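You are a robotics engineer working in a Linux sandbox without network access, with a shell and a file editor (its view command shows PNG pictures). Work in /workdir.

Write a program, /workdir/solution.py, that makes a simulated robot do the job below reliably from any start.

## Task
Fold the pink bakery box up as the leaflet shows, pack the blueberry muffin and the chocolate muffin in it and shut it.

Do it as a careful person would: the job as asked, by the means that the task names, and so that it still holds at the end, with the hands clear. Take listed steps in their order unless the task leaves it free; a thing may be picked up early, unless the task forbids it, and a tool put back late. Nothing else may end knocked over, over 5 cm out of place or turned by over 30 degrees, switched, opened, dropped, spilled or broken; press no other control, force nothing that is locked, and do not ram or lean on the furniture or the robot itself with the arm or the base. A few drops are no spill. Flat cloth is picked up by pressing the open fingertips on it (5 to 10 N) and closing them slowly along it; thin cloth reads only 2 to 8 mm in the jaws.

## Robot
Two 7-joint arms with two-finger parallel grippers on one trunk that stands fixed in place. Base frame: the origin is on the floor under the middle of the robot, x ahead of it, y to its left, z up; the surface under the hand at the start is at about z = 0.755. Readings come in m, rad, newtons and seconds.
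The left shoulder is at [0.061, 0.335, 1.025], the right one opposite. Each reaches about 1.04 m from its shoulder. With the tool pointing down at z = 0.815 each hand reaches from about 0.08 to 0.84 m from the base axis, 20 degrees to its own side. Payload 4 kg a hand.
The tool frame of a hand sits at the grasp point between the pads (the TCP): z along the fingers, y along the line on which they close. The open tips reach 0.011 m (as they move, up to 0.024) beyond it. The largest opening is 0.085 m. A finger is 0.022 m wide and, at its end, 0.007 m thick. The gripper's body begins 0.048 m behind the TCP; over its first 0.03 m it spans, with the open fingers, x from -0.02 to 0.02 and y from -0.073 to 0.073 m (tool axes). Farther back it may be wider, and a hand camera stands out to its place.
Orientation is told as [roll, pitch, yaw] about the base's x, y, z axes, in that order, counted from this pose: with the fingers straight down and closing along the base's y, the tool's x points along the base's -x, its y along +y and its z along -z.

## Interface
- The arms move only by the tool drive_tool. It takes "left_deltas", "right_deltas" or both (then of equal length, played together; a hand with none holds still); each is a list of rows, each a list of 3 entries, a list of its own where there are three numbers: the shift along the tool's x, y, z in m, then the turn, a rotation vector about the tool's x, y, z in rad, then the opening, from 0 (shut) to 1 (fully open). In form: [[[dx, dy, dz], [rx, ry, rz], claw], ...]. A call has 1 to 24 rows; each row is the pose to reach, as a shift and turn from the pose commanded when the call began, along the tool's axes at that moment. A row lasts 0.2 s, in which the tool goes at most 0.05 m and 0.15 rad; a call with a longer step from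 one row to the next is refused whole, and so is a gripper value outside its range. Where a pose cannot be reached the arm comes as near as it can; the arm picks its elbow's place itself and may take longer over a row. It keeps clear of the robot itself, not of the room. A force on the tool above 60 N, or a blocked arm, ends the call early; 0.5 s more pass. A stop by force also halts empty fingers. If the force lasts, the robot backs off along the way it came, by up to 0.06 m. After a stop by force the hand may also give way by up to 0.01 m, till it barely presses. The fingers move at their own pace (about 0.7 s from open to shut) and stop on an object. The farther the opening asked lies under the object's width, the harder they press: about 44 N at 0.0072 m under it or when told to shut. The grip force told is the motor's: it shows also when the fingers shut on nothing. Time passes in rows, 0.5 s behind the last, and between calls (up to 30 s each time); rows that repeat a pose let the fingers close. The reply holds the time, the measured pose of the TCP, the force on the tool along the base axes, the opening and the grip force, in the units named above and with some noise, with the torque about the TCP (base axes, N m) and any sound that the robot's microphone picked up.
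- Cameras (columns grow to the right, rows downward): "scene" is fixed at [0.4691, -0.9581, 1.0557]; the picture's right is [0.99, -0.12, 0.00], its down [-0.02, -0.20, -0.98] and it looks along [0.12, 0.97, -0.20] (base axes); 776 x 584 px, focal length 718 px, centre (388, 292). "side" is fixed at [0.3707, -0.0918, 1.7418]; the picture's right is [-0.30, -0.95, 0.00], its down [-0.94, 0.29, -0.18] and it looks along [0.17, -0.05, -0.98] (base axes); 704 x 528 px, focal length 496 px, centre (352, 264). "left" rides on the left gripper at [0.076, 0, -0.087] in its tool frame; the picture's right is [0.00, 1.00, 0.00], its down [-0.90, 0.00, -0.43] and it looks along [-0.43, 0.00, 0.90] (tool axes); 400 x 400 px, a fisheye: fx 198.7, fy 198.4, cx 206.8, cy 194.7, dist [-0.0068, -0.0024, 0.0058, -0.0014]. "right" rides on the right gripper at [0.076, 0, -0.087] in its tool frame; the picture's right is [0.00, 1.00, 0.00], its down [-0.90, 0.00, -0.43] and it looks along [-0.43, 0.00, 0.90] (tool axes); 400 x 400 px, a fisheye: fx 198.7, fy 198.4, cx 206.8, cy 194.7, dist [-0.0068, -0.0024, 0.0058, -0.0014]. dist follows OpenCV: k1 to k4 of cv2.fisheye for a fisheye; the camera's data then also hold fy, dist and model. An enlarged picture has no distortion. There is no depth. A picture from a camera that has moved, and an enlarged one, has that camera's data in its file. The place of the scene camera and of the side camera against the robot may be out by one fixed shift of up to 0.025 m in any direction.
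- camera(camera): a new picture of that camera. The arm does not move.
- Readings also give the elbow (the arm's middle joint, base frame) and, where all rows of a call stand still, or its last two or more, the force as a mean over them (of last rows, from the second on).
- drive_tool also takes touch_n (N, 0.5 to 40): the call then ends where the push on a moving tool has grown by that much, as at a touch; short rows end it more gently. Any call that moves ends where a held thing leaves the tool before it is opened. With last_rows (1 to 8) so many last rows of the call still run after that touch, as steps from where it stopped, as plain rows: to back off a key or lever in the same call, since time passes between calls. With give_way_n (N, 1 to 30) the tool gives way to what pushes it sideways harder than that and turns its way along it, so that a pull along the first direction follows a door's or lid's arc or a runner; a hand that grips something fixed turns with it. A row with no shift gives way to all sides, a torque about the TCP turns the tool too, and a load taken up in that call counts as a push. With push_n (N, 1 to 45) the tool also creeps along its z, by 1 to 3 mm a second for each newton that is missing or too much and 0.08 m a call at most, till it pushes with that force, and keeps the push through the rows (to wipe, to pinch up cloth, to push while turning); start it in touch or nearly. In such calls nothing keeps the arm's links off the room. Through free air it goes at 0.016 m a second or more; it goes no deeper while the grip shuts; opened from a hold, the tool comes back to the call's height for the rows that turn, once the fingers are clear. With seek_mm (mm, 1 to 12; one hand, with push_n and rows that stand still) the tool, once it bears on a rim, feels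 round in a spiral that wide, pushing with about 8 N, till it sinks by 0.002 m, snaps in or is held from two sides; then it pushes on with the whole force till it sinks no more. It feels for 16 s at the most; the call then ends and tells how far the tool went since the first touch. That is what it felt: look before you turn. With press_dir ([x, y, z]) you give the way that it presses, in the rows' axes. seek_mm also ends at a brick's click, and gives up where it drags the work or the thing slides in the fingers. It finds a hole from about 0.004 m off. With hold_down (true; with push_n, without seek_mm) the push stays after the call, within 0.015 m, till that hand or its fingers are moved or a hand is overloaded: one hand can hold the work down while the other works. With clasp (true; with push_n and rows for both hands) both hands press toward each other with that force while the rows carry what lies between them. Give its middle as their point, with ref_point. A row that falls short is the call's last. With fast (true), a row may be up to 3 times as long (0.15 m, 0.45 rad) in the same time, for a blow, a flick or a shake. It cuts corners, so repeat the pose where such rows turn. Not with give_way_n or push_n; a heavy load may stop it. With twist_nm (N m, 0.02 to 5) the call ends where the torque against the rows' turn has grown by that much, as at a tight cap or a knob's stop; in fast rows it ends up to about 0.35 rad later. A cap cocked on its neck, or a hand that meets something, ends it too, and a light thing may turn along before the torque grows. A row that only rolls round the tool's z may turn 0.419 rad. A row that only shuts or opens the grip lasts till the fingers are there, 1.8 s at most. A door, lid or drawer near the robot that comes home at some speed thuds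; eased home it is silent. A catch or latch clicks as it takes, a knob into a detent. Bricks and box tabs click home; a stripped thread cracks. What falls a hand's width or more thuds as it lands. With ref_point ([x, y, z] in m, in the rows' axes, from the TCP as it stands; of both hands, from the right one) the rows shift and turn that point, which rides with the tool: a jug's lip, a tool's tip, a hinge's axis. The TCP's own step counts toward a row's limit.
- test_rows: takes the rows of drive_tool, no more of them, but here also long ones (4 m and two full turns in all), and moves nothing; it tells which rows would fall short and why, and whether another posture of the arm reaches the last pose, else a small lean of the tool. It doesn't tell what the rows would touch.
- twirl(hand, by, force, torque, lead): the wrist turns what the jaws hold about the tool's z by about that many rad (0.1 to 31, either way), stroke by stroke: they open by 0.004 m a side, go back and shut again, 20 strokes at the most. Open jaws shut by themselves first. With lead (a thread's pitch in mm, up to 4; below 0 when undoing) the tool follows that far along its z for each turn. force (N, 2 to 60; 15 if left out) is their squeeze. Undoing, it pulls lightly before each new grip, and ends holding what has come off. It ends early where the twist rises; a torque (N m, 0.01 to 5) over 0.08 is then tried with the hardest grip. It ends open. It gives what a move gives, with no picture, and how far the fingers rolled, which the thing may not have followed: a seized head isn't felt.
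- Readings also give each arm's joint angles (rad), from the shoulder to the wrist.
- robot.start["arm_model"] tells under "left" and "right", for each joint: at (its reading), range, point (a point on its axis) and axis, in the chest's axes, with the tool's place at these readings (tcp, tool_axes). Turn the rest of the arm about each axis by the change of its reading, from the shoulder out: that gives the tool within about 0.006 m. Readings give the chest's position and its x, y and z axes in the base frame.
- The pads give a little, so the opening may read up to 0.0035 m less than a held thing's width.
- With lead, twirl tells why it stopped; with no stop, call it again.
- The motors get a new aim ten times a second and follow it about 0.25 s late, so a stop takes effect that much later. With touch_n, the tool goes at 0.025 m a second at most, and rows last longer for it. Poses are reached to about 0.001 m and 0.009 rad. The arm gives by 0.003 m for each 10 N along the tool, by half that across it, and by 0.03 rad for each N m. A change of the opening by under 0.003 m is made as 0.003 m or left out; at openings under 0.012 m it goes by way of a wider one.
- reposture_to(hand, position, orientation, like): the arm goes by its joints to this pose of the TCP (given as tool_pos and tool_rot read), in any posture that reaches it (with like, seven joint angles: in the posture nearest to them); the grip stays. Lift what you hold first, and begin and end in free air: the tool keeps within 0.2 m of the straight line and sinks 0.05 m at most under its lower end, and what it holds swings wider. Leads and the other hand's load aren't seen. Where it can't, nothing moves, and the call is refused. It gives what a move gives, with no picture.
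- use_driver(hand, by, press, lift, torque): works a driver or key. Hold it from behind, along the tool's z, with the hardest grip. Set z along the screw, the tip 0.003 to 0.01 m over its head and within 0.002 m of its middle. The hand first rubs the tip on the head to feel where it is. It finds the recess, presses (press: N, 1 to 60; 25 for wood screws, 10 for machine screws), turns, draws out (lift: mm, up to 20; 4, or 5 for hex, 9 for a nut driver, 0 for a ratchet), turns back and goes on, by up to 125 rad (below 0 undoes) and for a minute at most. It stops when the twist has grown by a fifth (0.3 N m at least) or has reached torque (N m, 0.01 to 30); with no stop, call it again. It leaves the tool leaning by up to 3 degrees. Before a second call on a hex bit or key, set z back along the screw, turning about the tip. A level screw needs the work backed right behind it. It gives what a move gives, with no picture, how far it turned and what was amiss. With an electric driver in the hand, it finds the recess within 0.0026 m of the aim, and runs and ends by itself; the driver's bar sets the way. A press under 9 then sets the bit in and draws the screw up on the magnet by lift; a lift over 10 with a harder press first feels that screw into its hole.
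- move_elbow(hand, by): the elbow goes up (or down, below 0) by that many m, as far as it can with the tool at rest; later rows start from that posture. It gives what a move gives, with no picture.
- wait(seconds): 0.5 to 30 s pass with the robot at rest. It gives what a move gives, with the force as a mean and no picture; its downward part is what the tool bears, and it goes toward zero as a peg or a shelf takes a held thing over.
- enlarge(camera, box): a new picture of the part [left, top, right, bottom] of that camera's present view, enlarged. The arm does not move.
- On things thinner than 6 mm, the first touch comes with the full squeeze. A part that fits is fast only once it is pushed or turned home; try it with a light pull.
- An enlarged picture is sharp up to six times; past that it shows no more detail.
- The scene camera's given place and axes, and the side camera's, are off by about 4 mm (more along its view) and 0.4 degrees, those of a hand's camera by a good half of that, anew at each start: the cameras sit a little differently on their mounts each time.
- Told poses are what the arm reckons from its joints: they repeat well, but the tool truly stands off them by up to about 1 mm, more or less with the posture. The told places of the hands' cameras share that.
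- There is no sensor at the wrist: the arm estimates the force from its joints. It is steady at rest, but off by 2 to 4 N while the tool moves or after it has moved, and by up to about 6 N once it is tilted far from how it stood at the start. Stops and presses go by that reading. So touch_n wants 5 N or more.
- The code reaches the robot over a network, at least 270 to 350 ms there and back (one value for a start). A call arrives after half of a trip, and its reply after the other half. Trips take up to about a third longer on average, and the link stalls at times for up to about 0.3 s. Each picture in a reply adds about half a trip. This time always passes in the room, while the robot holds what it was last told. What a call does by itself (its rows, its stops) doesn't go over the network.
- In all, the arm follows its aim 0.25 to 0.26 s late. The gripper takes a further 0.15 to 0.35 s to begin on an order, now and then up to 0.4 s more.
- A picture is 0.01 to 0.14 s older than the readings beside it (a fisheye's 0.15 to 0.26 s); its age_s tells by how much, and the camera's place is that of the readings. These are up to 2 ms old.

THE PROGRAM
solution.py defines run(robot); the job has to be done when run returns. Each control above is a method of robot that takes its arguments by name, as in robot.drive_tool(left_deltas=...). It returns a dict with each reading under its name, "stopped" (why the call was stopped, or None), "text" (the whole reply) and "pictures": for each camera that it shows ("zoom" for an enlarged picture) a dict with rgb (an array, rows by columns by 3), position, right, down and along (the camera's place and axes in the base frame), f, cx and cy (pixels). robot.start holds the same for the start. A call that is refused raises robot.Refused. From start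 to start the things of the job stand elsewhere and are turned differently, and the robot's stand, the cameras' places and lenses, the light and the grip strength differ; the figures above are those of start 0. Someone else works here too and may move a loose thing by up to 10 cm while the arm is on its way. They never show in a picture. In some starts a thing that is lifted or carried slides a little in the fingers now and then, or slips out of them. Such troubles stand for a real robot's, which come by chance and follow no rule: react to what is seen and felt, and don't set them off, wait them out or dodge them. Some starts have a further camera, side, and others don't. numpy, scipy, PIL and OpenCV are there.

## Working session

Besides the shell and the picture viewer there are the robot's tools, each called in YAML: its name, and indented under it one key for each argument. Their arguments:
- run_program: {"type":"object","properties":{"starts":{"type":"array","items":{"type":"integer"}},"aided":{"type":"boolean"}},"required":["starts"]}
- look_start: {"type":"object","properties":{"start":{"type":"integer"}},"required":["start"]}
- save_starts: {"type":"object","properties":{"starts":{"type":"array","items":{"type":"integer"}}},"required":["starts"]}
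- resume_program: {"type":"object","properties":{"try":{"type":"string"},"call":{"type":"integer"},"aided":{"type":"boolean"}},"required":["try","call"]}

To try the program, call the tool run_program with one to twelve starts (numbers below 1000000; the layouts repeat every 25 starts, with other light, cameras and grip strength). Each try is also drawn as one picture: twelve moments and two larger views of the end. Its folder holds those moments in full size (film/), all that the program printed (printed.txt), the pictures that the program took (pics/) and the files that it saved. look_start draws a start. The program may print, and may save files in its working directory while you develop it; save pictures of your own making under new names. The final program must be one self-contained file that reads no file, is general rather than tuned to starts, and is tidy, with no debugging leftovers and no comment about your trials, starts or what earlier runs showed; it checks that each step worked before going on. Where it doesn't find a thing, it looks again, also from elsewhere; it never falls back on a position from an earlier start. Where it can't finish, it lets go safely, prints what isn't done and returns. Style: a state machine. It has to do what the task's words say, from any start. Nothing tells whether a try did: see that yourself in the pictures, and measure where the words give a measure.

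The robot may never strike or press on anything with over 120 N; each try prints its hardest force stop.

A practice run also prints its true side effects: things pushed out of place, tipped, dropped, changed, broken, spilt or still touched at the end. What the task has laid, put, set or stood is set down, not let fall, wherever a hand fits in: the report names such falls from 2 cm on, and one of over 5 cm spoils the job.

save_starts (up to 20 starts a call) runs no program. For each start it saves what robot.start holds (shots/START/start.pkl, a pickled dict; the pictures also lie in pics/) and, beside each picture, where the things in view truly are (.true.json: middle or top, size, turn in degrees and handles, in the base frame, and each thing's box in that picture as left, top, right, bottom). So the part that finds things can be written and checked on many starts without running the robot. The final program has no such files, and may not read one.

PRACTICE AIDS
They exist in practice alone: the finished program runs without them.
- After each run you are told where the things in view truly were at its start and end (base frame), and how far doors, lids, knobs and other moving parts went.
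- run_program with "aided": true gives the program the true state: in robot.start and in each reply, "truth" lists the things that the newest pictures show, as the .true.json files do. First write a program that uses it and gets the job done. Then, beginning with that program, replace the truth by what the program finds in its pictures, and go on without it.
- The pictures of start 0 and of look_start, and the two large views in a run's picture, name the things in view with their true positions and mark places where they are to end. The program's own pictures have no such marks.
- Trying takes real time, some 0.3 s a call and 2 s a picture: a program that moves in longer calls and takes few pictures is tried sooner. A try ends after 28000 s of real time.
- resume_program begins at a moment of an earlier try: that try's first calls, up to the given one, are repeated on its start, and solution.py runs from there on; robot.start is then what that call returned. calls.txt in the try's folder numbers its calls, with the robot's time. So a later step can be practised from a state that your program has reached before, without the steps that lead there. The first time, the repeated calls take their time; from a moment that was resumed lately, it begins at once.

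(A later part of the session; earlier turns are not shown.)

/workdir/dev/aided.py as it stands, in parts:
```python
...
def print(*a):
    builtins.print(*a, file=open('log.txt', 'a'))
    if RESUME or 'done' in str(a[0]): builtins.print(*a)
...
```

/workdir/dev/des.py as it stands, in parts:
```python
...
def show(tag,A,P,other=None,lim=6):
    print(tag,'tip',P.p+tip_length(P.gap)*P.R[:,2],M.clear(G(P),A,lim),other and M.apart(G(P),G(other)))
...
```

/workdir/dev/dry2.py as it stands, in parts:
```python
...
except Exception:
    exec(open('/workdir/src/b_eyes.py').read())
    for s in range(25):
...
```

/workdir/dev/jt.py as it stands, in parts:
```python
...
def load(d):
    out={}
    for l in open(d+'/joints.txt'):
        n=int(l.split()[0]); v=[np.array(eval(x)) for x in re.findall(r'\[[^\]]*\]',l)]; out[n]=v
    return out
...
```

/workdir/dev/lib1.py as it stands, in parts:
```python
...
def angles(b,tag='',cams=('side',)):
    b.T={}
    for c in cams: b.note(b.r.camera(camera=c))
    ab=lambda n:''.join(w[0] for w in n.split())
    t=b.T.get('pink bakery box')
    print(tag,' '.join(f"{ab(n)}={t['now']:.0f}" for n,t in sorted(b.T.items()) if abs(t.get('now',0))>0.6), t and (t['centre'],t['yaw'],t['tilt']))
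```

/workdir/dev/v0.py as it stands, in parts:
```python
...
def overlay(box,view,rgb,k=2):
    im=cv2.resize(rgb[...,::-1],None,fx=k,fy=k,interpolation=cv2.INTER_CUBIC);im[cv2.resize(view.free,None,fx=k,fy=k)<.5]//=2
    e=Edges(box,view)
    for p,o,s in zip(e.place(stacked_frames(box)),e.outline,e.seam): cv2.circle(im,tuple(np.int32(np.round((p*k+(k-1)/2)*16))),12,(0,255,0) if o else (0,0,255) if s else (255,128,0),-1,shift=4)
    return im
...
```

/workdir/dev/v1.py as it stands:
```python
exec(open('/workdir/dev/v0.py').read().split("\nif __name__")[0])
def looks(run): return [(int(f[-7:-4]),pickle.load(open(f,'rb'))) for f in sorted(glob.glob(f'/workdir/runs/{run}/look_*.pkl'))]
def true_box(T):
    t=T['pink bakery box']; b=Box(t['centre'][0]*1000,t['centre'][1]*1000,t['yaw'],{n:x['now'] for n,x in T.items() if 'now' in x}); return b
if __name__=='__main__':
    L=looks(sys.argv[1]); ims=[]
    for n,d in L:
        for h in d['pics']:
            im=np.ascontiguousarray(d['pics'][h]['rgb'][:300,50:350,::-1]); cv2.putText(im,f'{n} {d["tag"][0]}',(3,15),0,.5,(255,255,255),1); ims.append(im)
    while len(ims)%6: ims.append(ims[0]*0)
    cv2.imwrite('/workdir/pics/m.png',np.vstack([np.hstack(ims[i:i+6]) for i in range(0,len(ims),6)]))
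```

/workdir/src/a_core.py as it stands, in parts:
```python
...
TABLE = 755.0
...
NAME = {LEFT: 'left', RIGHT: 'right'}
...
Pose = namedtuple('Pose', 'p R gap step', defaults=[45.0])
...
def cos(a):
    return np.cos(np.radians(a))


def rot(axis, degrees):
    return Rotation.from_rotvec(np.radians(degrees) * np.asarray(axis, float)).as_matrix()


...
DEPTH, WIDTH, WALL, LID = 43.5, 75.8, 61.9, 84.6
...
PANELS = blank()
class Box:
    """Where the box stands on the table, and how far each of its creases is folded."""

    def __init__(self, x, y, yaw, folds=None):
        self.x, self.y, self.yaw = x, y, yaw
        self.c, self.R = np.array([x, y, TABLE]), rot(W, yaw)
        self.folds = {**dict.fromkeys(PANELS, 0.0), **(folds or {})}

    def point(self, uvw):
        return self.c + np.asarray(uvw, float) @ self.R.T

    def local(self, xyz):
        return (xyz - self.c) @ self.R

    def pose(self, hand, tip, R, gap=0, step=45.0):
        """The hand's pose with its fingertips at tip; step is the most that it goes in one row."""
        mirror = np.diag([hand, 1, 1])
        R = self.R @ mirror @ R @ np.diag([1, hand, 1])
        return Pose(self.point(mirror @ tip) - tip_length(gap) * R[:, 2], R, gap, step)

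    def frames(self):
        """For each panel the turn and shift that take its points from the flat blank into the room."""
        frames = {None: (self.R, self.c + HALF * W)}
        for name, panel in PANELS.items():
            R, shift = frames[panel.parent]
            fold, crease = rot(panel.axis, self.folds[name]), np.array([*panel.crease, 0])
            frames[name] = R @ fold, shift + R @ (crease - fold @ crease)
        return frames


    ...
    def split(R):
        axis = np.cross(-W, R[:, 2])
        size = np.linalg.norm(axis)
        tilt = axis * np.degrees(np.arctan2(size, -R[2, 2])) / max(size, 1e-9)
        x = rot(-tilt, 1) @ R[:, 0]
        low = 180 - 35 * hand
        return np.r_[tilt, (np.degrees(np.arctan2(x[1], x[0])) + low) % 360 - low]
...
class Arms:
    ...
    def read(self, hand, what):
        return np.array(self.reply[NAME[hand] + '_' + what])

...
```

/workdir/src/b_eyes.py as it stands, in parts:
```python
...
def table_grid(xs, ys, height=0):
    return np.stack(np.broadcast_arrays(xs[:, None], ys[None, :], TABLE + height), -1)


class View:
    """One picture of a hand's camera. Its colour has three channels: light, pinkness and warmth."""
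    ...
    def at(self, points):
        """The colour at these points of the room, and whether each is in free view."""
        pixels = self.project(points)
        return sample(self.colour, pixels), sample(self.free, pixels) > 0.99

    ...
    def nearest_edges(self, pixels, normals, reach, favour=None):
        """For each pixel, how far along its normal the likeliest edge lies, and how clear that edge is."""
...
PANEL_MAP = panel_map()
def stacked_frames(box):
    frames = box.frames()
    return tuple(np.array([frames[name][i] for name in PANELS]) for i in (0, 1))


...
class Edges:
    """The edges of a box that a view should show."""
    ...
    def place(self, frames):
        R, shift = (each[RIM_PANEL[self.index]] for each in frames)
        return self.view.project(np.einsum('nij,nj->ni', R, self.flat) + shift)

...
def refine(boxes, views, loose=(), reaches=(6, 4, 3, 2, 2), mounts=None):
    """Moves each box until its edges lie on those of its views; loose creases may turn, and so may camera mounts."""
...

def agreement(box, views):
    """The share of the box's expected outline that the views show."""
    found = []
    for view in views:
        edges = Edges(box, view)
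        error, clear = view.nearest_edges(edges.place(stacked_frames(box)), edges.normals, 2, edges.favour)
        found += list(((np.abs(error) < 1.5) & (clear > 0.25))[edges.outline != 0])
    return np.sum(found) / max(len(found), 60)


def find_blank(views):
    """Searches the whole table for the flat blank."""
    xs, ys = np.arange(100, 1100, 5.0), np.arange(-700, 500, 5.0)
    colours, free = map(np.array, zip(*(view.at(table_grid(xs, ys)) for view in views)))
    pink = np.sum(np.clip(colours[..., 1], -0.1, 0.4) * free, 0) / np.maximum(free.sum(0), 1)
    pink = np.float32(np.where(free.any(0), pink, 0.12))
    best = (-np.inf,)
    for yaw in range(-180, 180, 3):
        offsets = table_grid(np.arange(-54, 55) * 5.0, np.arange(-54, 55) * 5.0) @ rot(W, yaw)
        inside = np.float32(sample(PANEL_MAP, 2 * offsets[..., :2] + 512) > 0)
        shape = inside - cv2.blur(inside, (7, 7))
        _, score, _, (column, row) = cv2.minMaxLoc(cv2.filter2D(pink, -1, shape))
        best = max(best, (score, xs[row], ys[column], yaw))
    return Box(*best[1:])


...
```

View /workdir/pics/m.png

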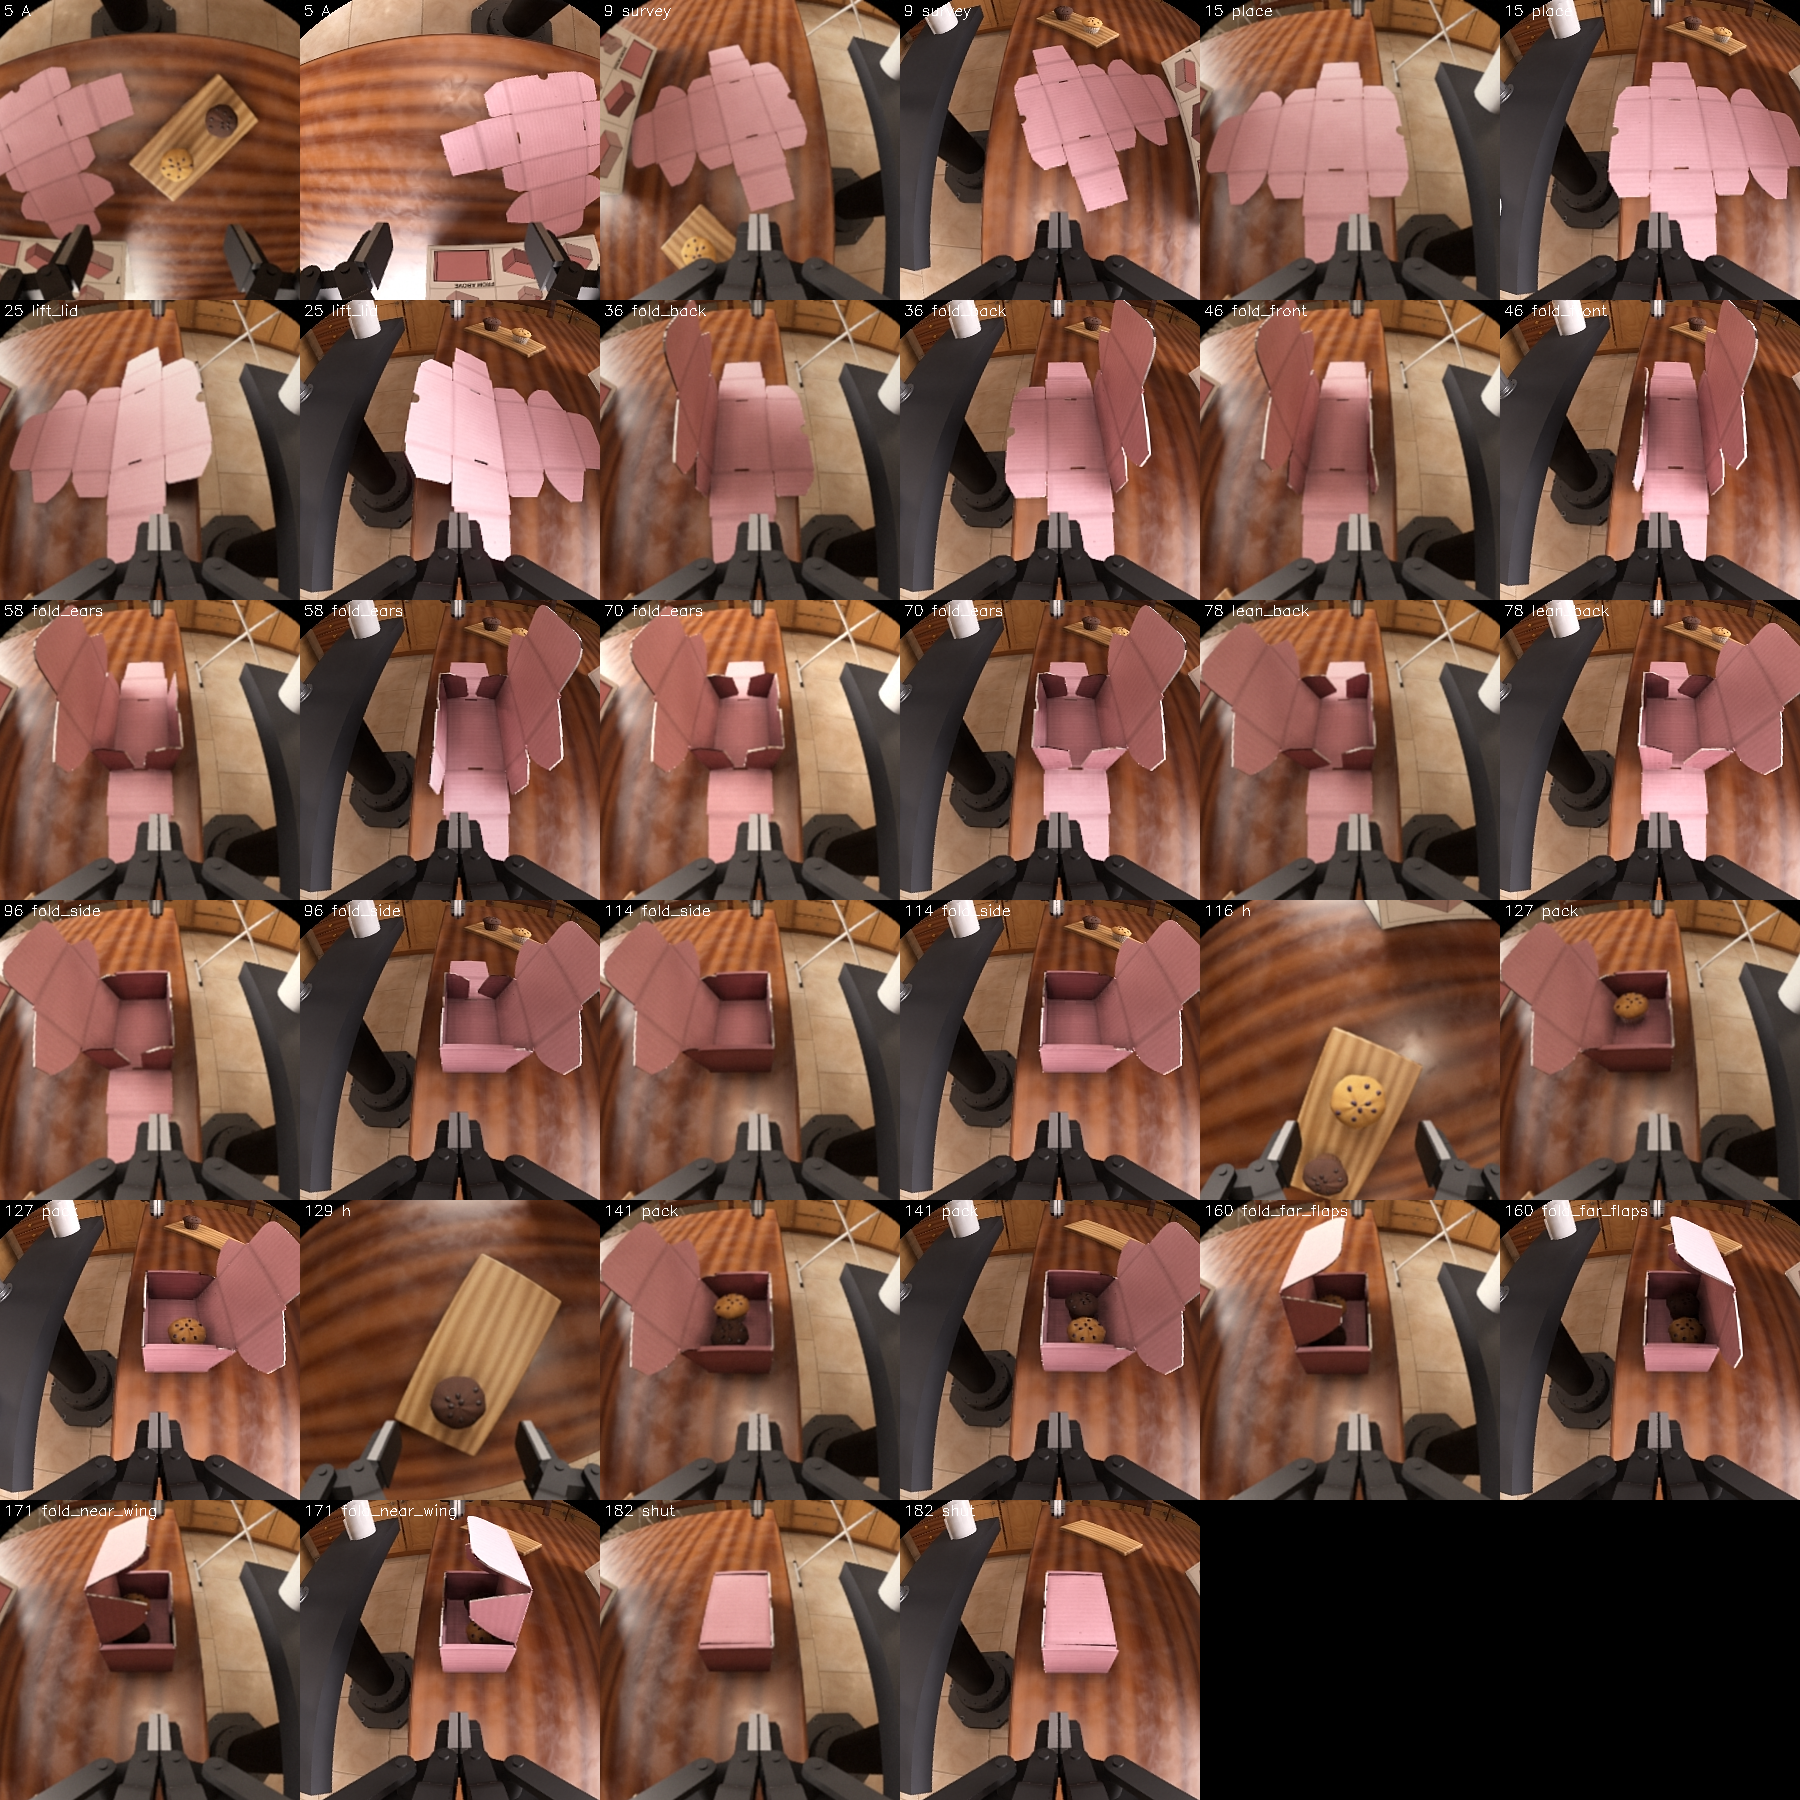

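```bash
cd /workdir; ls -d runs/0{39,40,43,48,50}_* | tr '\n' ' '; cat > dev/v2.py <<'E'
exec(open('/workdir/dev/v1.py').read().split("\nif __name__")[0])
import os
RUNS=[os.path.basename(r) for p in ('039','040','043','048','050') for r in sorted(glob.glob(f'/workdir/runs/{p}_*'))]
def views_of(d): return [View(d['pics'][h],h,Pose(*d['poses'][h])) for h in d['pics']]
def tbox(T):
    t=T['pink bakery box']; tilt=t.get('tilt',0); c=np.array(t['centre'])*1000-rot(W,t['yaw'])@V*DEPTH*(1-cos(tilt))
    return Box(c[0],c[1],t['yaw'],{'floor':tilt,**{n:t['now'] for n,t in T.items() if 'now' in t}})
if __name__=='__main__':
    ims=[]
    for r in RUNS[::3]:
        L=[d for n,d in looks(r) if d['tag'][0] in ('fold_side','fold_ears','fold_far_flaps')]
        if not L: continue
        for v in views_of(L[-1]):
            g=np.uint8(np.clip((v.colour[...,1]+0.2)/0.9,0,1)*255); im=cv2.applyColorMap(g,cv2.COLORMAP_JET); im[v.free<.5]=0
            ims.append(im[:260,60:340])
    while len(ims)%6: ims.append(ims[0]*0)
    cv2.imwrite('/workdir/pics/m.png',np.vstack([np.hstack(ims[i:i+6]) for i in range(0,len(ims),6)]))
E
python3 dev/v2.py
```

```text
runs/039_start22 runs/039_start7 runs/040_start0 runs/040_start22 runs/040_start4 runs/040_start7 runs/043_start10 runs/043_start13 runs/043_start15 runs/043_start18 runs/043_start2 runs/043_start22 runs/043_start23 runs/043_start9 runs/048_start25 runs/048_start27 runs/048_start32 runs/048_start35 runs/048_start39 runs/048_start43 runs/048_start47 runs/048_start48 runs/050_start28 runs/050_start30 runs/050_start31 runs/050_start33 runs/050_start36 runs/050_start37 runs/050_start41 runs/050_start44 
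```

View /workdir/pics/m.png

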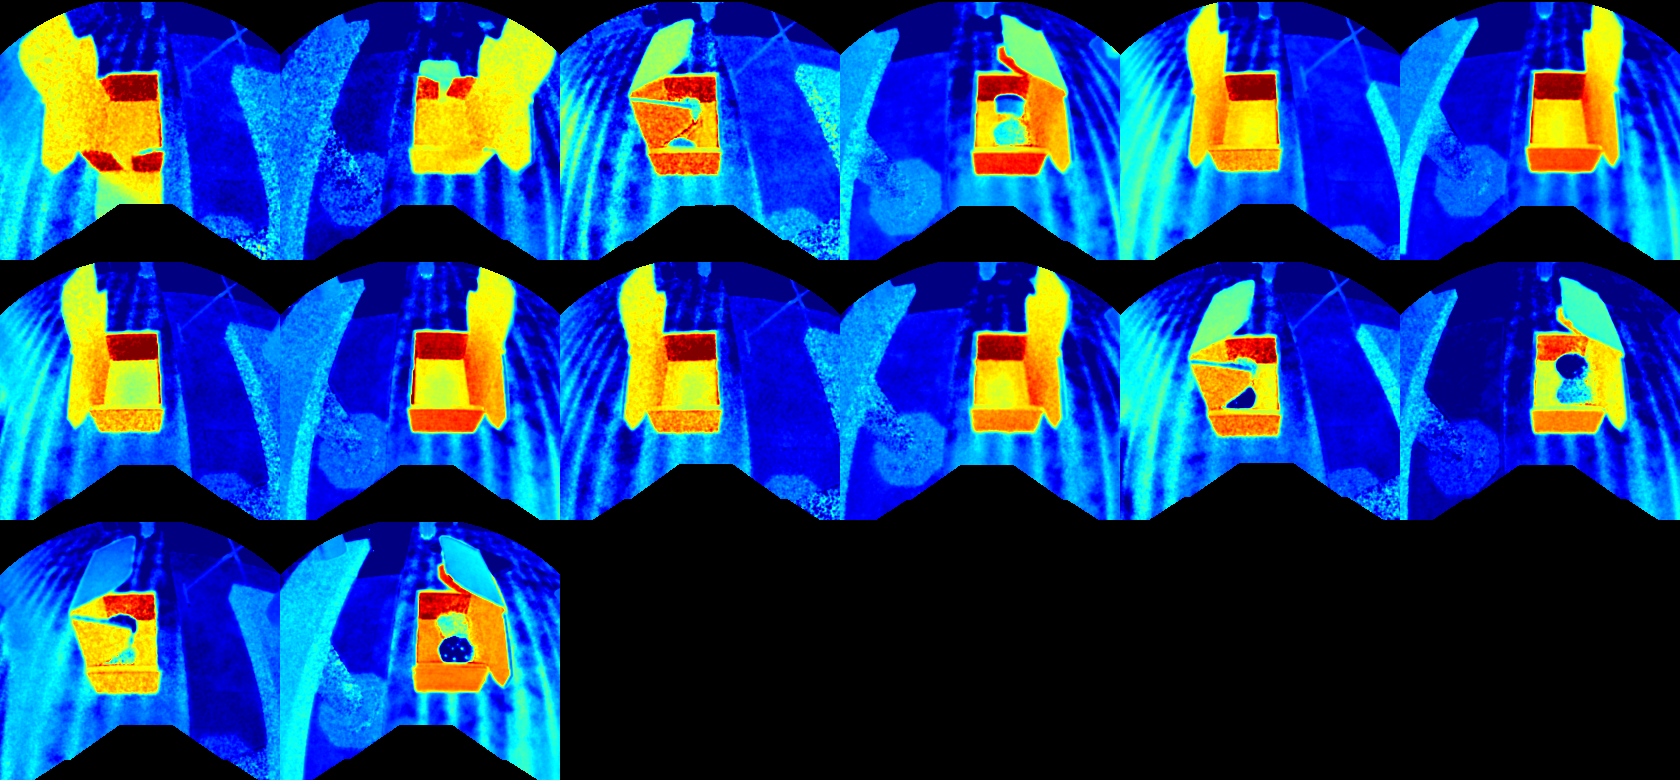

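```bash
cd /workdir; python3 - <<'E'
p='src/a_core.py'; s=open(p).read()
s=s.replace('''    """Where the box stands on the table, and how far each of its creases is folded."""
''','''    """Where the box stands and how far each crease is folded; the floor's and the back's count from the table."""
''')
s=s.replace('''    def point(self, uvw):''','''    def folded(self, folds):
        return Box(self.x, self.y, self.yaw, {**self.folds, **folds})

    def point(self, uvw):''')
s=s.replace('''            fold, crease = rot(panel.axis, self.folds[name]), np.array([*panel.crease, 0])
''','''            angle = self.folds[name] + (self.folds['floor'] if name == 'back' else 0)
            fold, crease = rot(panel.axis, angle), np.array([*panel.crease, 0])
''')
open(p,'w').write(s)
p='src/b_eyes.py'; s=open(p).read()
a=s.index('def agreement('); b=s.index('def find_blank(')
s=s[:a]+'''def support(box, views):
    """For each of the box's expected edge points, how clearly the views show it, and whether it is on the outline."""
    found = []
    for view in views:
        edges = Edges(box, view)
        error, clear = view.nearest_edges(edges.place(stacked_frames(box)), edges.normals, 2, edges.favour)
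        found.append(np.array([clear * np.exp(-0.5 * (error / 1.5) ** 2), edges.outline != 0])[:, ~edges.seam])
    return np.hstack(found)


def evidence(box, views):
    clear, outline = support(box, views)
    return np.sum(clear - np.where(outline, 0.3, 0.15))


def agreement(box, views):
    """The share of the box's expected outline that the views show."""
    clear, outline = support(box, views)
    return np.sum(outline * (clear > 0.2)) / max(outline.sum(), 60)


def settle(box, views, creases):
    """Fits a box that is roughly in place, and tries each of these creases at all angles."""
    loose = [name for name in PANELS if name in creases or name in ('back', 'lid', 'tuck', 'front') and box.folds['back'] > 40]
    expected = box.folds
    box, = refine([box], [views], loose, (8, 6, 4))
    for name in creases:
        def merit(angle):
            return evidence(box.folded({name: angle}), views) + 3 * np.exp(-0.5 * ((angle - expected[name]) / 8) ** 2)
        box = box.folded({name: max([box.folds[name], *np.arange(-12.0, 112, 3)], key=merit)})
    return refine([box], [views], loose, (4, 3, 2, 2))[0]


def relocate(box, views):
    """Searches the surroundings for a box of this shape."""
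    R, shift = stacked_frames(box)
    rows, columns = np.nonzero(PANEL_MAP[::24, ::24])
    panel, flat = PANEL_MAP[24 * rows, 24 * columns] - 1, np.c_[12 * columns - 256, 12 * rows - 256, 0 * rows]
    points = np.einsum('nij,nj->ni', R[panel], flat) + shift[panel] - box.c
    places = box.c + table_grid(*[np.arange(-132, 133, 6.0)] * 2, -TABLE).reshape(-1, 3)
    best = (-np.inf,)
    for yaw in range(-40, 41, 5):
        score = 0
        for view in views:
            colour, free = view.at(places[:, None] + points @ rot(W, yaw).T)
            score = score + np.where(free, np.clip(colour[..., 1], 0, 0.33), 0.2).mean(1)
        best = max(best, (score.max(), *places[score.argmax(), :2], box.yaw + yaw))
    return Box(*best[1:], box.folds)


'''+s[b:]
open(p,'w').write(s)
E
sed -i "s/return Box(c\[0\],c\[1\],t\['yaw'\],{'floor':tilt,\*\*{n:t\['now'\] for n,t in T.items() if 'now' in t}})/return Box(c[0],c[1],t['yaw'],{'floor':tilt,**{n:t['now']-tilt*(n=='back') for n,t in T.items() if 'now' in t}})/" dev/v2.py
cat > dev/v3.py <<'E'
exec(open('/workdir/dev/v2.py').read().split("\nif __name__")[0])
def ab(n): return ''.join(w[0] for w in n.split()) if ' ' in n else n[:3]
def fine(d):
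    """truth pose averaged over the fresh rigid panels"""
    b=tbox(d['T']); fr=b.frames(); P=[];Q=[]
    for n in PANELS:
        if n in d['fresh'] and n.split()[-1] in ('outer','top','inner','front','back'):
            o=np.array(PANELS[n].outline); c=(o.min(0)+o.max(0))/2
            P.append(fr[n][0]@[*c,0]+fr[n][1]); Q.append(np.array(d['T'][n]['centre'])*1000)
    return b
def run(r,verbose):
    L=looks(r); mounts={h:np.zeros(6) for h in NAME}; out=[]
    def vs(d):
        v=views_of(d)
        for x in v: x.mount=mounts[x.hand]
        return v
    groups=[];boxes=[];box=None
    for n,d in L:
        if d['tag']=='hover' or d['tag'][0]=='trouble': continue
        views=vs(d); t0=time.time(); tb=fine(d)
        if d['tag']=='A':
            box,=refine([find_blank(views)],[views]); groups=[views]; boxes=[box]; ex={}
        else:
            ex={k:v for k,v in (d['expected'] or {}).items() if k in PANELS}
            if 'floor' in ex and ex['floor']>0: ex={'floor':31,'back':0}
            if d['tag'][0]=='lift_lid': ex={'floor':31,'back':0}
            if d['tag'][0]=='fold_back': ex={'floor':0,'back':84}
            if d['tag'][0] in ('place','pull_free'): box=Box(*d['prior'][:3])
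            old=box; box=settle(box.folded(ex),views,[k for k in PANELS if k in ex])
            if agreement(box,views)<0.6:
                box=max([box]+[settle(relocate(b,views),views,[k for k in PANELS if k in ex]) for b in (old.folded(ex),old)],key=lambda b:evidence(b,views))
            if d['tag'][0]=='survey': groups[0]+=views; boxes=refine(boxes,groups,(),(4,3,2,2),mounts); box=boxes[0]
            if d['tag'][0] in ('place','pull_free'): groups.append(views); boxes=refine(boxes+[box],groups,(),(3,2,2),mounts); box=boxes[-1]
        e=np.r_[tb.local(box.c)[:2],box.yaw-tb.yaw]
        bad=' '.join(f'{ab(k)}={box.folds[k]:.0f}/{tb.folds[k]:.0f}' for k in PANELS if abs(box.folds[k]-tb.folds[k])>6 and (k in d['fresh'] or k=='floor'))
        ag=agreement(box,views); tag=d['tag'] if d['tag']=='A' else d['tag'][0]
        out.append((r,n,tag,*e,ag,bad))
        if verbose or bad or np.abs(e).max()>2 or ag<.7: print(r,n,tag,e,round(ag,2),bad,f'{time.time()-t0:.1f}s',flush=True)
        pickle.dump(((box.x,box.y,box.yaw,box.folds),mounts),open(f'/workdir/runs/{r}/est_{n:03d}.pk','wb'))
    print(r,'mounts',*mounts.values(),'mean',np.mean([o[3:6] for o in out[2:]],0),'sd',np.std([o[3:6] for o in out[2:]],0),flush=True)
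    return out
if __name__=='__main__':
    rs=[r for r in RUNS if any(r.startswith(a) for a in sys.argv[1:])]
    if len(rs)==1: run(rs[0],1)
    else:
        import multiprocessing as mp
        cv2.setNumThreads(1)
        with mp.Pool(2) as p: out=sum(p.starmap(run,[(r,0) for r in rs]),[])
        for tag in dict.fromkeys(o[2] for o in out):
            a=np.array([o[3:7] for o in out if o[2]==tag]); print(tag,len(a),'mean',a.mean(0),'sd',a.std(0)[:3],'min ag',a[:,3].min().round(2))
E
export OMP_NUM_THREADS=1 OPENBLAS_NUM_THREADS=1; python3 dev/v3.py 050_start37
```

```text
050_start37 5 A [-0.7 -3.  -0. ] 0.99  0.5s
050_start37 9 survey [ 0.4  0.3 -0.2] 1.0  0.2s
050_start37 15 place [-0.5  0.3  0.3] 0.98  0.2s
050_start37 25 lift_lid [-0.9  0.9  0.3] 0.86  0.6s
050_start37 36 fold_back [-0.3  1.3  0.1] 0.94 lbe=0/-8 rbe=0/-8 0.6s
050_start37 46 fold_front [-0.5  0.9  0.4] 0.92 lbe=0/-8 rbe=0/-8 0.9s
050_start37 58 fold_ears [0.5 0.9 0.3] 0.96 rbe=0/-8 0.7s
050_start37 70 fold_ears [0.6 0.8 0.3] 0.95 rbe=96/89 0.7s
050_start37 78 lean_back [ 0.3  1.  -0.3] 0.97 rbe=96/89 0.4s
050_start37 96 fold_side [ 0.7  0.7 -0. ] 0.98 rbe=54/89 rt=99/89 1.9s
050_start37 114 fold_side [ 0.3 -0.2  0.1] 0.99 lt=101/88 li=83/91 rbe=54/89 rt=99/89 2.0s
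050_start37 127 pack [ 1.2 -0.9  0.7] 0.97 lt=101/88 li=83/91 rbe=54/89 rt=99/89 0.1s
050_start37 141 pack [ 0.  -0.7  0.6] 0.97 lt=101/88 li=83/91 rbe=54/89 rt=99/89 0.1s
050_start37 160 fold_far_flaps [-0.4 -1.1 -0.1] 0.96 lt=101/88 li=83/92 rbe=54/89 rt=99/89 1.4s
050_start37 171 fold_near_wing [0.6 0.3 0.3] 0.94 lt=101/88 li=83/92 rbe=54/89 rt=99/89 0.4s
050_start37 182 shut [-0.4  0.8 -0.2] 0.97 lt=101/88 li=83/92 rbe=54/89 rt=99/89 1.3s
050_start37 mounts [-2.1 -1.5  4.  -0.4  0.1  0. ] [ 0.5  0.1  5.3 -0.1 -0.1  0.1] mean [0.1 0.4 0.2] sd [0.6 0.7 0.3]
```

```bash
cd /workdir; python3 - <<'E'
p='dev/v3.py'; s=open(p).read()
s=s.replace("            if d['tag'][0] in ('place','pull_free'): box=Box","""            if d['tag'][0]=='fold_back': ex.update({'left back ear':-6,'right back ear':-6})
            if d['tag'][0] in ('fold_side','latch'): ex={k:v for k,v in ex.items() if 'ear' not in k}
            if d['tag'][0] in ('place','pull_free'): box=Box""")
s=s.replace("abs(box.folds[k]-tb.folds[k])>6 and (k in d['fresh'] or k=='floor')","abs(box.folds[k]-tb.folds[k])>(14 if k[-3:] in ('top','ner') else 7) and (k in d['fresh'] or k=='floor') and (k in ex or ' ' not in k)")
open(p,'w').write(s)
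E
export OMP_NUM_THREADS=1 OPENBLAS_NUM_THREADS=1; time python3 dev/v3.py 0 > /tmp/v3.txt; grep -v mounts /tmp/v3.txt | grep -v ' A ' | cut -c1-150;  grep mounts /tmp/v3.txt | sed 's/mounts.*mean/mean/'
```

```text
040_start4 68 fold_ears [-0.4  2.2  0.3] 0.99  0.6s
040_start0 68 fold_ears [-0.6  1.5 -0.3] 0.98 rbe=95/88 0.7s
040_start0 84 fold_side [-0.8  2.2 -0.1] 0.99  1.0s
040_start0 102 fold_side [-0.9  2.4 -0.1] 0.98  1.0s
040_start0 151 fold_far_flaps [-0.1  2.9 -0.4] 0.95  1.2s
043_start10 68 fold_ears [0.2 0.9 0.4] 0.95 rbe=97/87 0.6s
043_start15 115 latch [-0.2 -0.1 -0.1] 0.84 lt=93/74 0.8s
043_start13 9 survey [-2.4  0.  -0.5] 0.99  0.2s
043_start15 122 latch [ 0.  -1.2 -0.1] 0.84 lt=94/74 0.8s
043_start15 129 latch [-0.3 -1.  -0.1] 0.84 lt=93/74 0.7s
043_start18 9 survey [1.  2.  0.3] 0.92  0.2s
043_start18 24 lift_lid [ 0.3  2.7 -0.3] 0.83  0.6s
043_start2 31 lift_lid [-0.3  1.7  0.5] 0.79 fro=0/15 0.6s
043_start13 89 latch [-0.2  0.9 -0.3] 0.87 rt=63/90 0.7s
043_start13 108 fold_side [-1.1  2.1 -0.2] 0.86 lt=98/82 1.0s
043_start13 143 pack [-0.7  2.1 -0.5] 0.85  0.1s
043_start22 74 fold_ears [-0.4  0.8  0.1] 0.97 rbe=95/87 0.7s
043_start23 68 fold_ears [0.3 2.3 0.1] 0.97  0.7s
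043_start23 84 fold_side [0.2 2.3 0. ] 0.98  1.0s
043_start22 113 fold_side [ 1.   0.5 -0.1] 0.97 lt=96/73 li=90/105 1.0s
043_start22 120 latch [-0.2  0.8 -0.3] 0.97 lt=91/74 0.7s
043_start22 127 latch [-0.   0.4 -0.3] 0.97 lt=101/74 li=84/105 0.8s
043_start22 134 latch [-0.4  0.5 -0.3] 0.97 lt=101/74 li=84/105 0.6s
043_start23 139 pack [0.1 2.2 0.5] 0.96  0.1s
048_start32 108 fold_side [ 1.3 -2.3 -0.3] 0.98  1.2s
043_start9 90 latch [ 0.9  1.3 -0.2] 0.99 rt=65/89 0.8s
043_start9 115 latch [0.5 0.8 0.2] 0.97 li=87/105 0.8s
043_start9 122 latch [0.2 1.2 0.1] 0.97 li=88/105 0.8s
043_start9 129 latch [0.4 1.4 0.1] 0.98 lt=95/74 li=90/105 0.8s
048_start25 105 fold_side [-0.9 -2.6 -0.1] 0.94  1.3s
048_start25 115 lean_back [-0.7 -2.4  0.3] 0.95  0.7s
048_start25 125 lean_back [-0.7 -2.5  0.3] 0.93  0.7s
048_start27 82 fold_ears [ 0.7  1.  -0.2] 0.84 rfe=99/92 0.7s
048_start27 101 fold_side [-0.3 -0.7 -0.3] 0.88 ri=88/105 1.3s
048_start27 111 latch [-0.1 -0.2 -0.4] 0.97 rt=66/88 1.2s
048_start43 83 fold_ears [-0.6  0.6 -0.1] 0.95 rfe=99/91 rbe=97/88 0.7s
048_start47 70 fold_ears [-0.   0.9 -0.4] 0.97 rbe=97/90 0.7s
050_start31 127 pack [ 1.1 -2.   0.5] 0.97  0.1s
050_start31 141 pack [ 1.4 -2.6  1. ] 0.97  0.1s
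048_start48 56 fold_ears [-0.4 -0.3 -0.4] 0.95 lbe=97/87 0.6s
050_start33 76 fold_ears [1.  1.  0.3] 0.96 rbe=97/90 0.7s
050_start28 119 fold_side [ 0.  -2.4 -0.1] 0.99  1.5s
050_start28 135 pack [-0.3 -2.5 -0.1] 0.99  0.1s
050_start28 149 pack [-0.4 -4.3 -0.5] 0.93  0.1s
050_start36 76 fold_ears [ 2.  -0.2 -0.1] 0.98 rfe=99/91 rbe=97/89 0.8s
050_start36 84 lean_back [ 2.2  0.4 -0.5] 0.98  0.5s
050_start36 102 fold_side [ 2.4 -0.3 -0.4] 0.98 rt=64/89 1.6s
050_start36 120 fold_side [ 2.4 -1.2 -0.5] 0.98  1.6s
050_start36 134 pack [ 2.4 -2.8 -0.1] 0.97  0.1s
050_start36 148 pack [ 2.3 -1.8 -0.4] 0.98  0.1s
050_start36 167 fold_far_flaps [ 2.5 -0.1 -0.5] 0.98  1.2s
050_start30 94 fold_side [-1.  -0.7  0.1] 0.98 rt=94/74 1.1s
050_start30 122 fold_side [-0.2 -1.1  0.1] 0.98 li=106/91 1.3s
050_start30 149 pack [-0.6 -2.1 -0.1] 0.95  0.1s
050_start41 70 fold_ears [ 0.3 -0.2  0.1] 0.95 lfe=98/90 0.7s
050_start41 108 fold_side [ 0.8 -1.3 -0.4] 0.98 rt=60/93 1.3s
050_start41 140 pack [ 1.  -2.6 -0.2] 0.99  0.1s
050_start41 155 pack [ 0.8 -2.9 -0.3] 0.98  0.1s
050_start41 174 fold_far_flaps [ 0.4 -2.   0.3] 1.0  1.3s
050_start41 185 fold_near_wing [ 0.2 -2.2  0.5] 0.98  0.4s
050_start44 69 fold_ears [2.  0.6 0.3] 0.96 rfe=100/92 0.7s
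050_start37 70 fold_ears [0.6 0.8 0.3] 0.95 rbe=96/89 0.6s
050_start44 95 fold_side [0.6 0.2 0.1] 0.98 rt=64/88 1.2s
050_start44 113 fold_side [ 1.6 -2.3  0.4] 0.95  1.2s
050_start44 161 pack [ 1.6 -2.7  0.4] 0.96  0.1s
050_start44 179 pack [ 1.  -2.9  0.7] 0.94  0.1s
A 30 mean [ 0.3 -1.4  0.   0.9] sd [2.1 1.8 0.4] min ag 0.83
survey 30 mean [-0.2  0.4 -0.1  1. ] sd [0.7 0.7 0.3] min ag 0.92
place 36 mean [-0.2  0.4  0.   1. ] sd [0.6 0.6 0.3] min ag 0.85
lift_lid 31 mean [-0.3  1.   0.   0.9] sd [0.6 0.7 0.4] min ag 0.76
fold_back 29 mean [-0.2  0.7 -0.1  1. ] sd [0.7 0.6 0.3] min ag 0.89
fold_front 26 mean [-0.   0.7  0.   0.9] sd [0.8 0.5 0.2] min ag 0.87
fold_ears 50 mean [ 0.2  0.8 -0.1  0.9] sd [0.8 0.7 0.3] min ag 0.81
fold_side 49 mean [ 0.4 -0.2 -0.   1. ] sd [0.8 1.3 0.2] min ag 0.83
pack 34 mean [ 0.6 -0.6  0.1  1. ] sd [0.9 1.8 0.4] min ag 0.84
fold_far_flaps 16 mean [ 0.7  0.4 -0.1  1. ] sd [0.8 1.2 0.3] min ag 0.95
fold_near_wing 14 mean [0.6 0.4 0.2 1. ] sd [0.7 1.  0.2] min ag 0.95
shut 15 mean [ 0.5  0.3 -0.2  1. ] sd [0.8 0.7 0.3] min ag 0.94
lean_back 29 mean [ 0.4 -0.6  0.2  0.9] sd [0.8 1.1 0.3] min ag 0.83
latch 19 mean [-0.   0.7 -0.1  0.9] sd [0.5 0.9 0.2] min ag 0.84
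pull_free 6 mean [-0.5  0.2 -0.3  1. ] sd [0.3 0.5 0.3] min ag 0.97
039_start22 mean [-0.6  0.5  0. ] sd [0.4 0.3 0.2]
039_start7 mean [0.5 0.2 0.2] sd [0.1 0.2 0.2]
040_start4 mean [-0.1  1.2  0.2] sd [0.8 0.6 0.2]
040_start0 mean [-0.7  1.6 -0.1] sd [0.3 0.7 0.2]
040_start22 mean [-0.3 -0.1 -0.2] sd [0. 0. 0.]
040_start7 mean [0.9 0.2 0.2] sd [0.6 0.5 0.3]
043_start10 mean [-0.4  0.9 -0.1] sd [0.4 0.3 0.3]
043_start15 mean [-0.1 -0.6  0. ] sd [0.2 0.4 0.3]
043_start18 mean [ 0.3  2.1 -0.3] sd [0.  0.6 0.1]
043_start2 mean [-0.6  1.   0. ] sd [0.3 0.4 0.4]
043_start13 mean [-0.8  1.4 -0.2] sd [0.5 0.5 0.3]
043_start22 mean [-0.1  0.6 -0.1] sd [0.5 0.5 0.2]
043_start23 mean [0.2 1.4 0.1] sd [0.6 0.7 0.3]
048_start32 mean [ 0.8 -0.6  0.1] sd [0.5 0.9 0.3]
043_start9 mean [0.8 1.2 0.1] sd [0.5 0.3 0.2]
048_start35 mean [0.  0.7 0.1] sd [0.4 0.4 0.2]
048_start25 mean [-0.5 -0.8  0.1] sd [0.6 1.3 0.3]
048_start39 mean [ 0.6  0.3 -0.2] sd [0.5 1.  0.4]
048_start27 mean [-0.3 -0.1 -0.1] sd [0.4 1.  0.3]
048_start43 mean [-0.4 -0.3  0.1] sd [0.5 0.9 0.4]
048_start47 mean [ 0.4  0.2 -0.1] sd [0.6 0.6 0.2]
050_start31 mean [0.8 0.  0.2] sd [0.6 1.3 0.4]
048_start48 mean [0.  0.1 0.1] sd [0.3 0.4 0.4]
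050_start33 mean [ 0.5  1.3 -0.1] sd [0.4 0.4 0.3]
050_start28 mean [-0.  -0.6 -0. ] sd [0.3 1.4 0.2]
050_start30 mean [-0.6  0.6 -0. ] sd [0.4 1.3 0.2]
050_start41 mean [ 0.2 -1.  -0.2] sd [0.6 0.9 0.4]
050_start36 mean [ 1.8 -0.6 -0.3] sd [0.5 0.8 0.3]
050_start44 mean [ 1.  -0.2  0.1] sd [0.6 1.5 0.3]
050_start37 mean [0.  0.2 0.1] sd [0.5 0.9 0.3]
real	2m29.326s
user	4m48.226s
sys	0m2.457s
```

```bash
cd /workdir; cat > dev/v4.py <<'E'
exec(open('/workdir/dev/v2.py').read().split("\nif __name__")[0])
ims=[]
for a in sys.argv[1:]:
    r,n=a.split(':'); n=int(n); d=dict(looks(r))[n]; b,mounts=pickle.load(open(f'/workdir/runs/{r}/est_{n:03d}.pk','rb')); b=Box(*b); tb=tbox(d['T'])
    print(r,n,'pink bakery box' in d['fresh'],{k:(round(b.folds[k],1),tb.folds[k]) for k in ('front','back','lid','tuck')},[b.local(np.array(d['T'][k]['centre'])*1000) for k in ('left outer','right outer','front','back')])
    for v in views_of(d):
        v.mount=mounts[v.hand]; ims.append(overlay(b,v,d['pics'][v.hand]['rgb'],4)[80:880,400:1200])
cv2.imwrite('/workdir/pics/m.png',np.vstack([np.hstack(ims[i:i+2]) for i in range(0,len(ims),2)]))
E
python3 dev/v4.py 050_start28:149
```

```text
050_start28 149 True {'front': (np.float64(94.1), 88.9), 'back': (np.float64(60.6), 62.7), 'lid': (np.float64(8.1), 6.6), 'tuck': (np.float64(0.7), 0.4)} [array([-75.6,   3.6,  32. ]), array([76.4,  4.9, 32. ]), array([  0.8, -39.7,  32. ]), array([-0.1, 62.3, 29. ])]
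```

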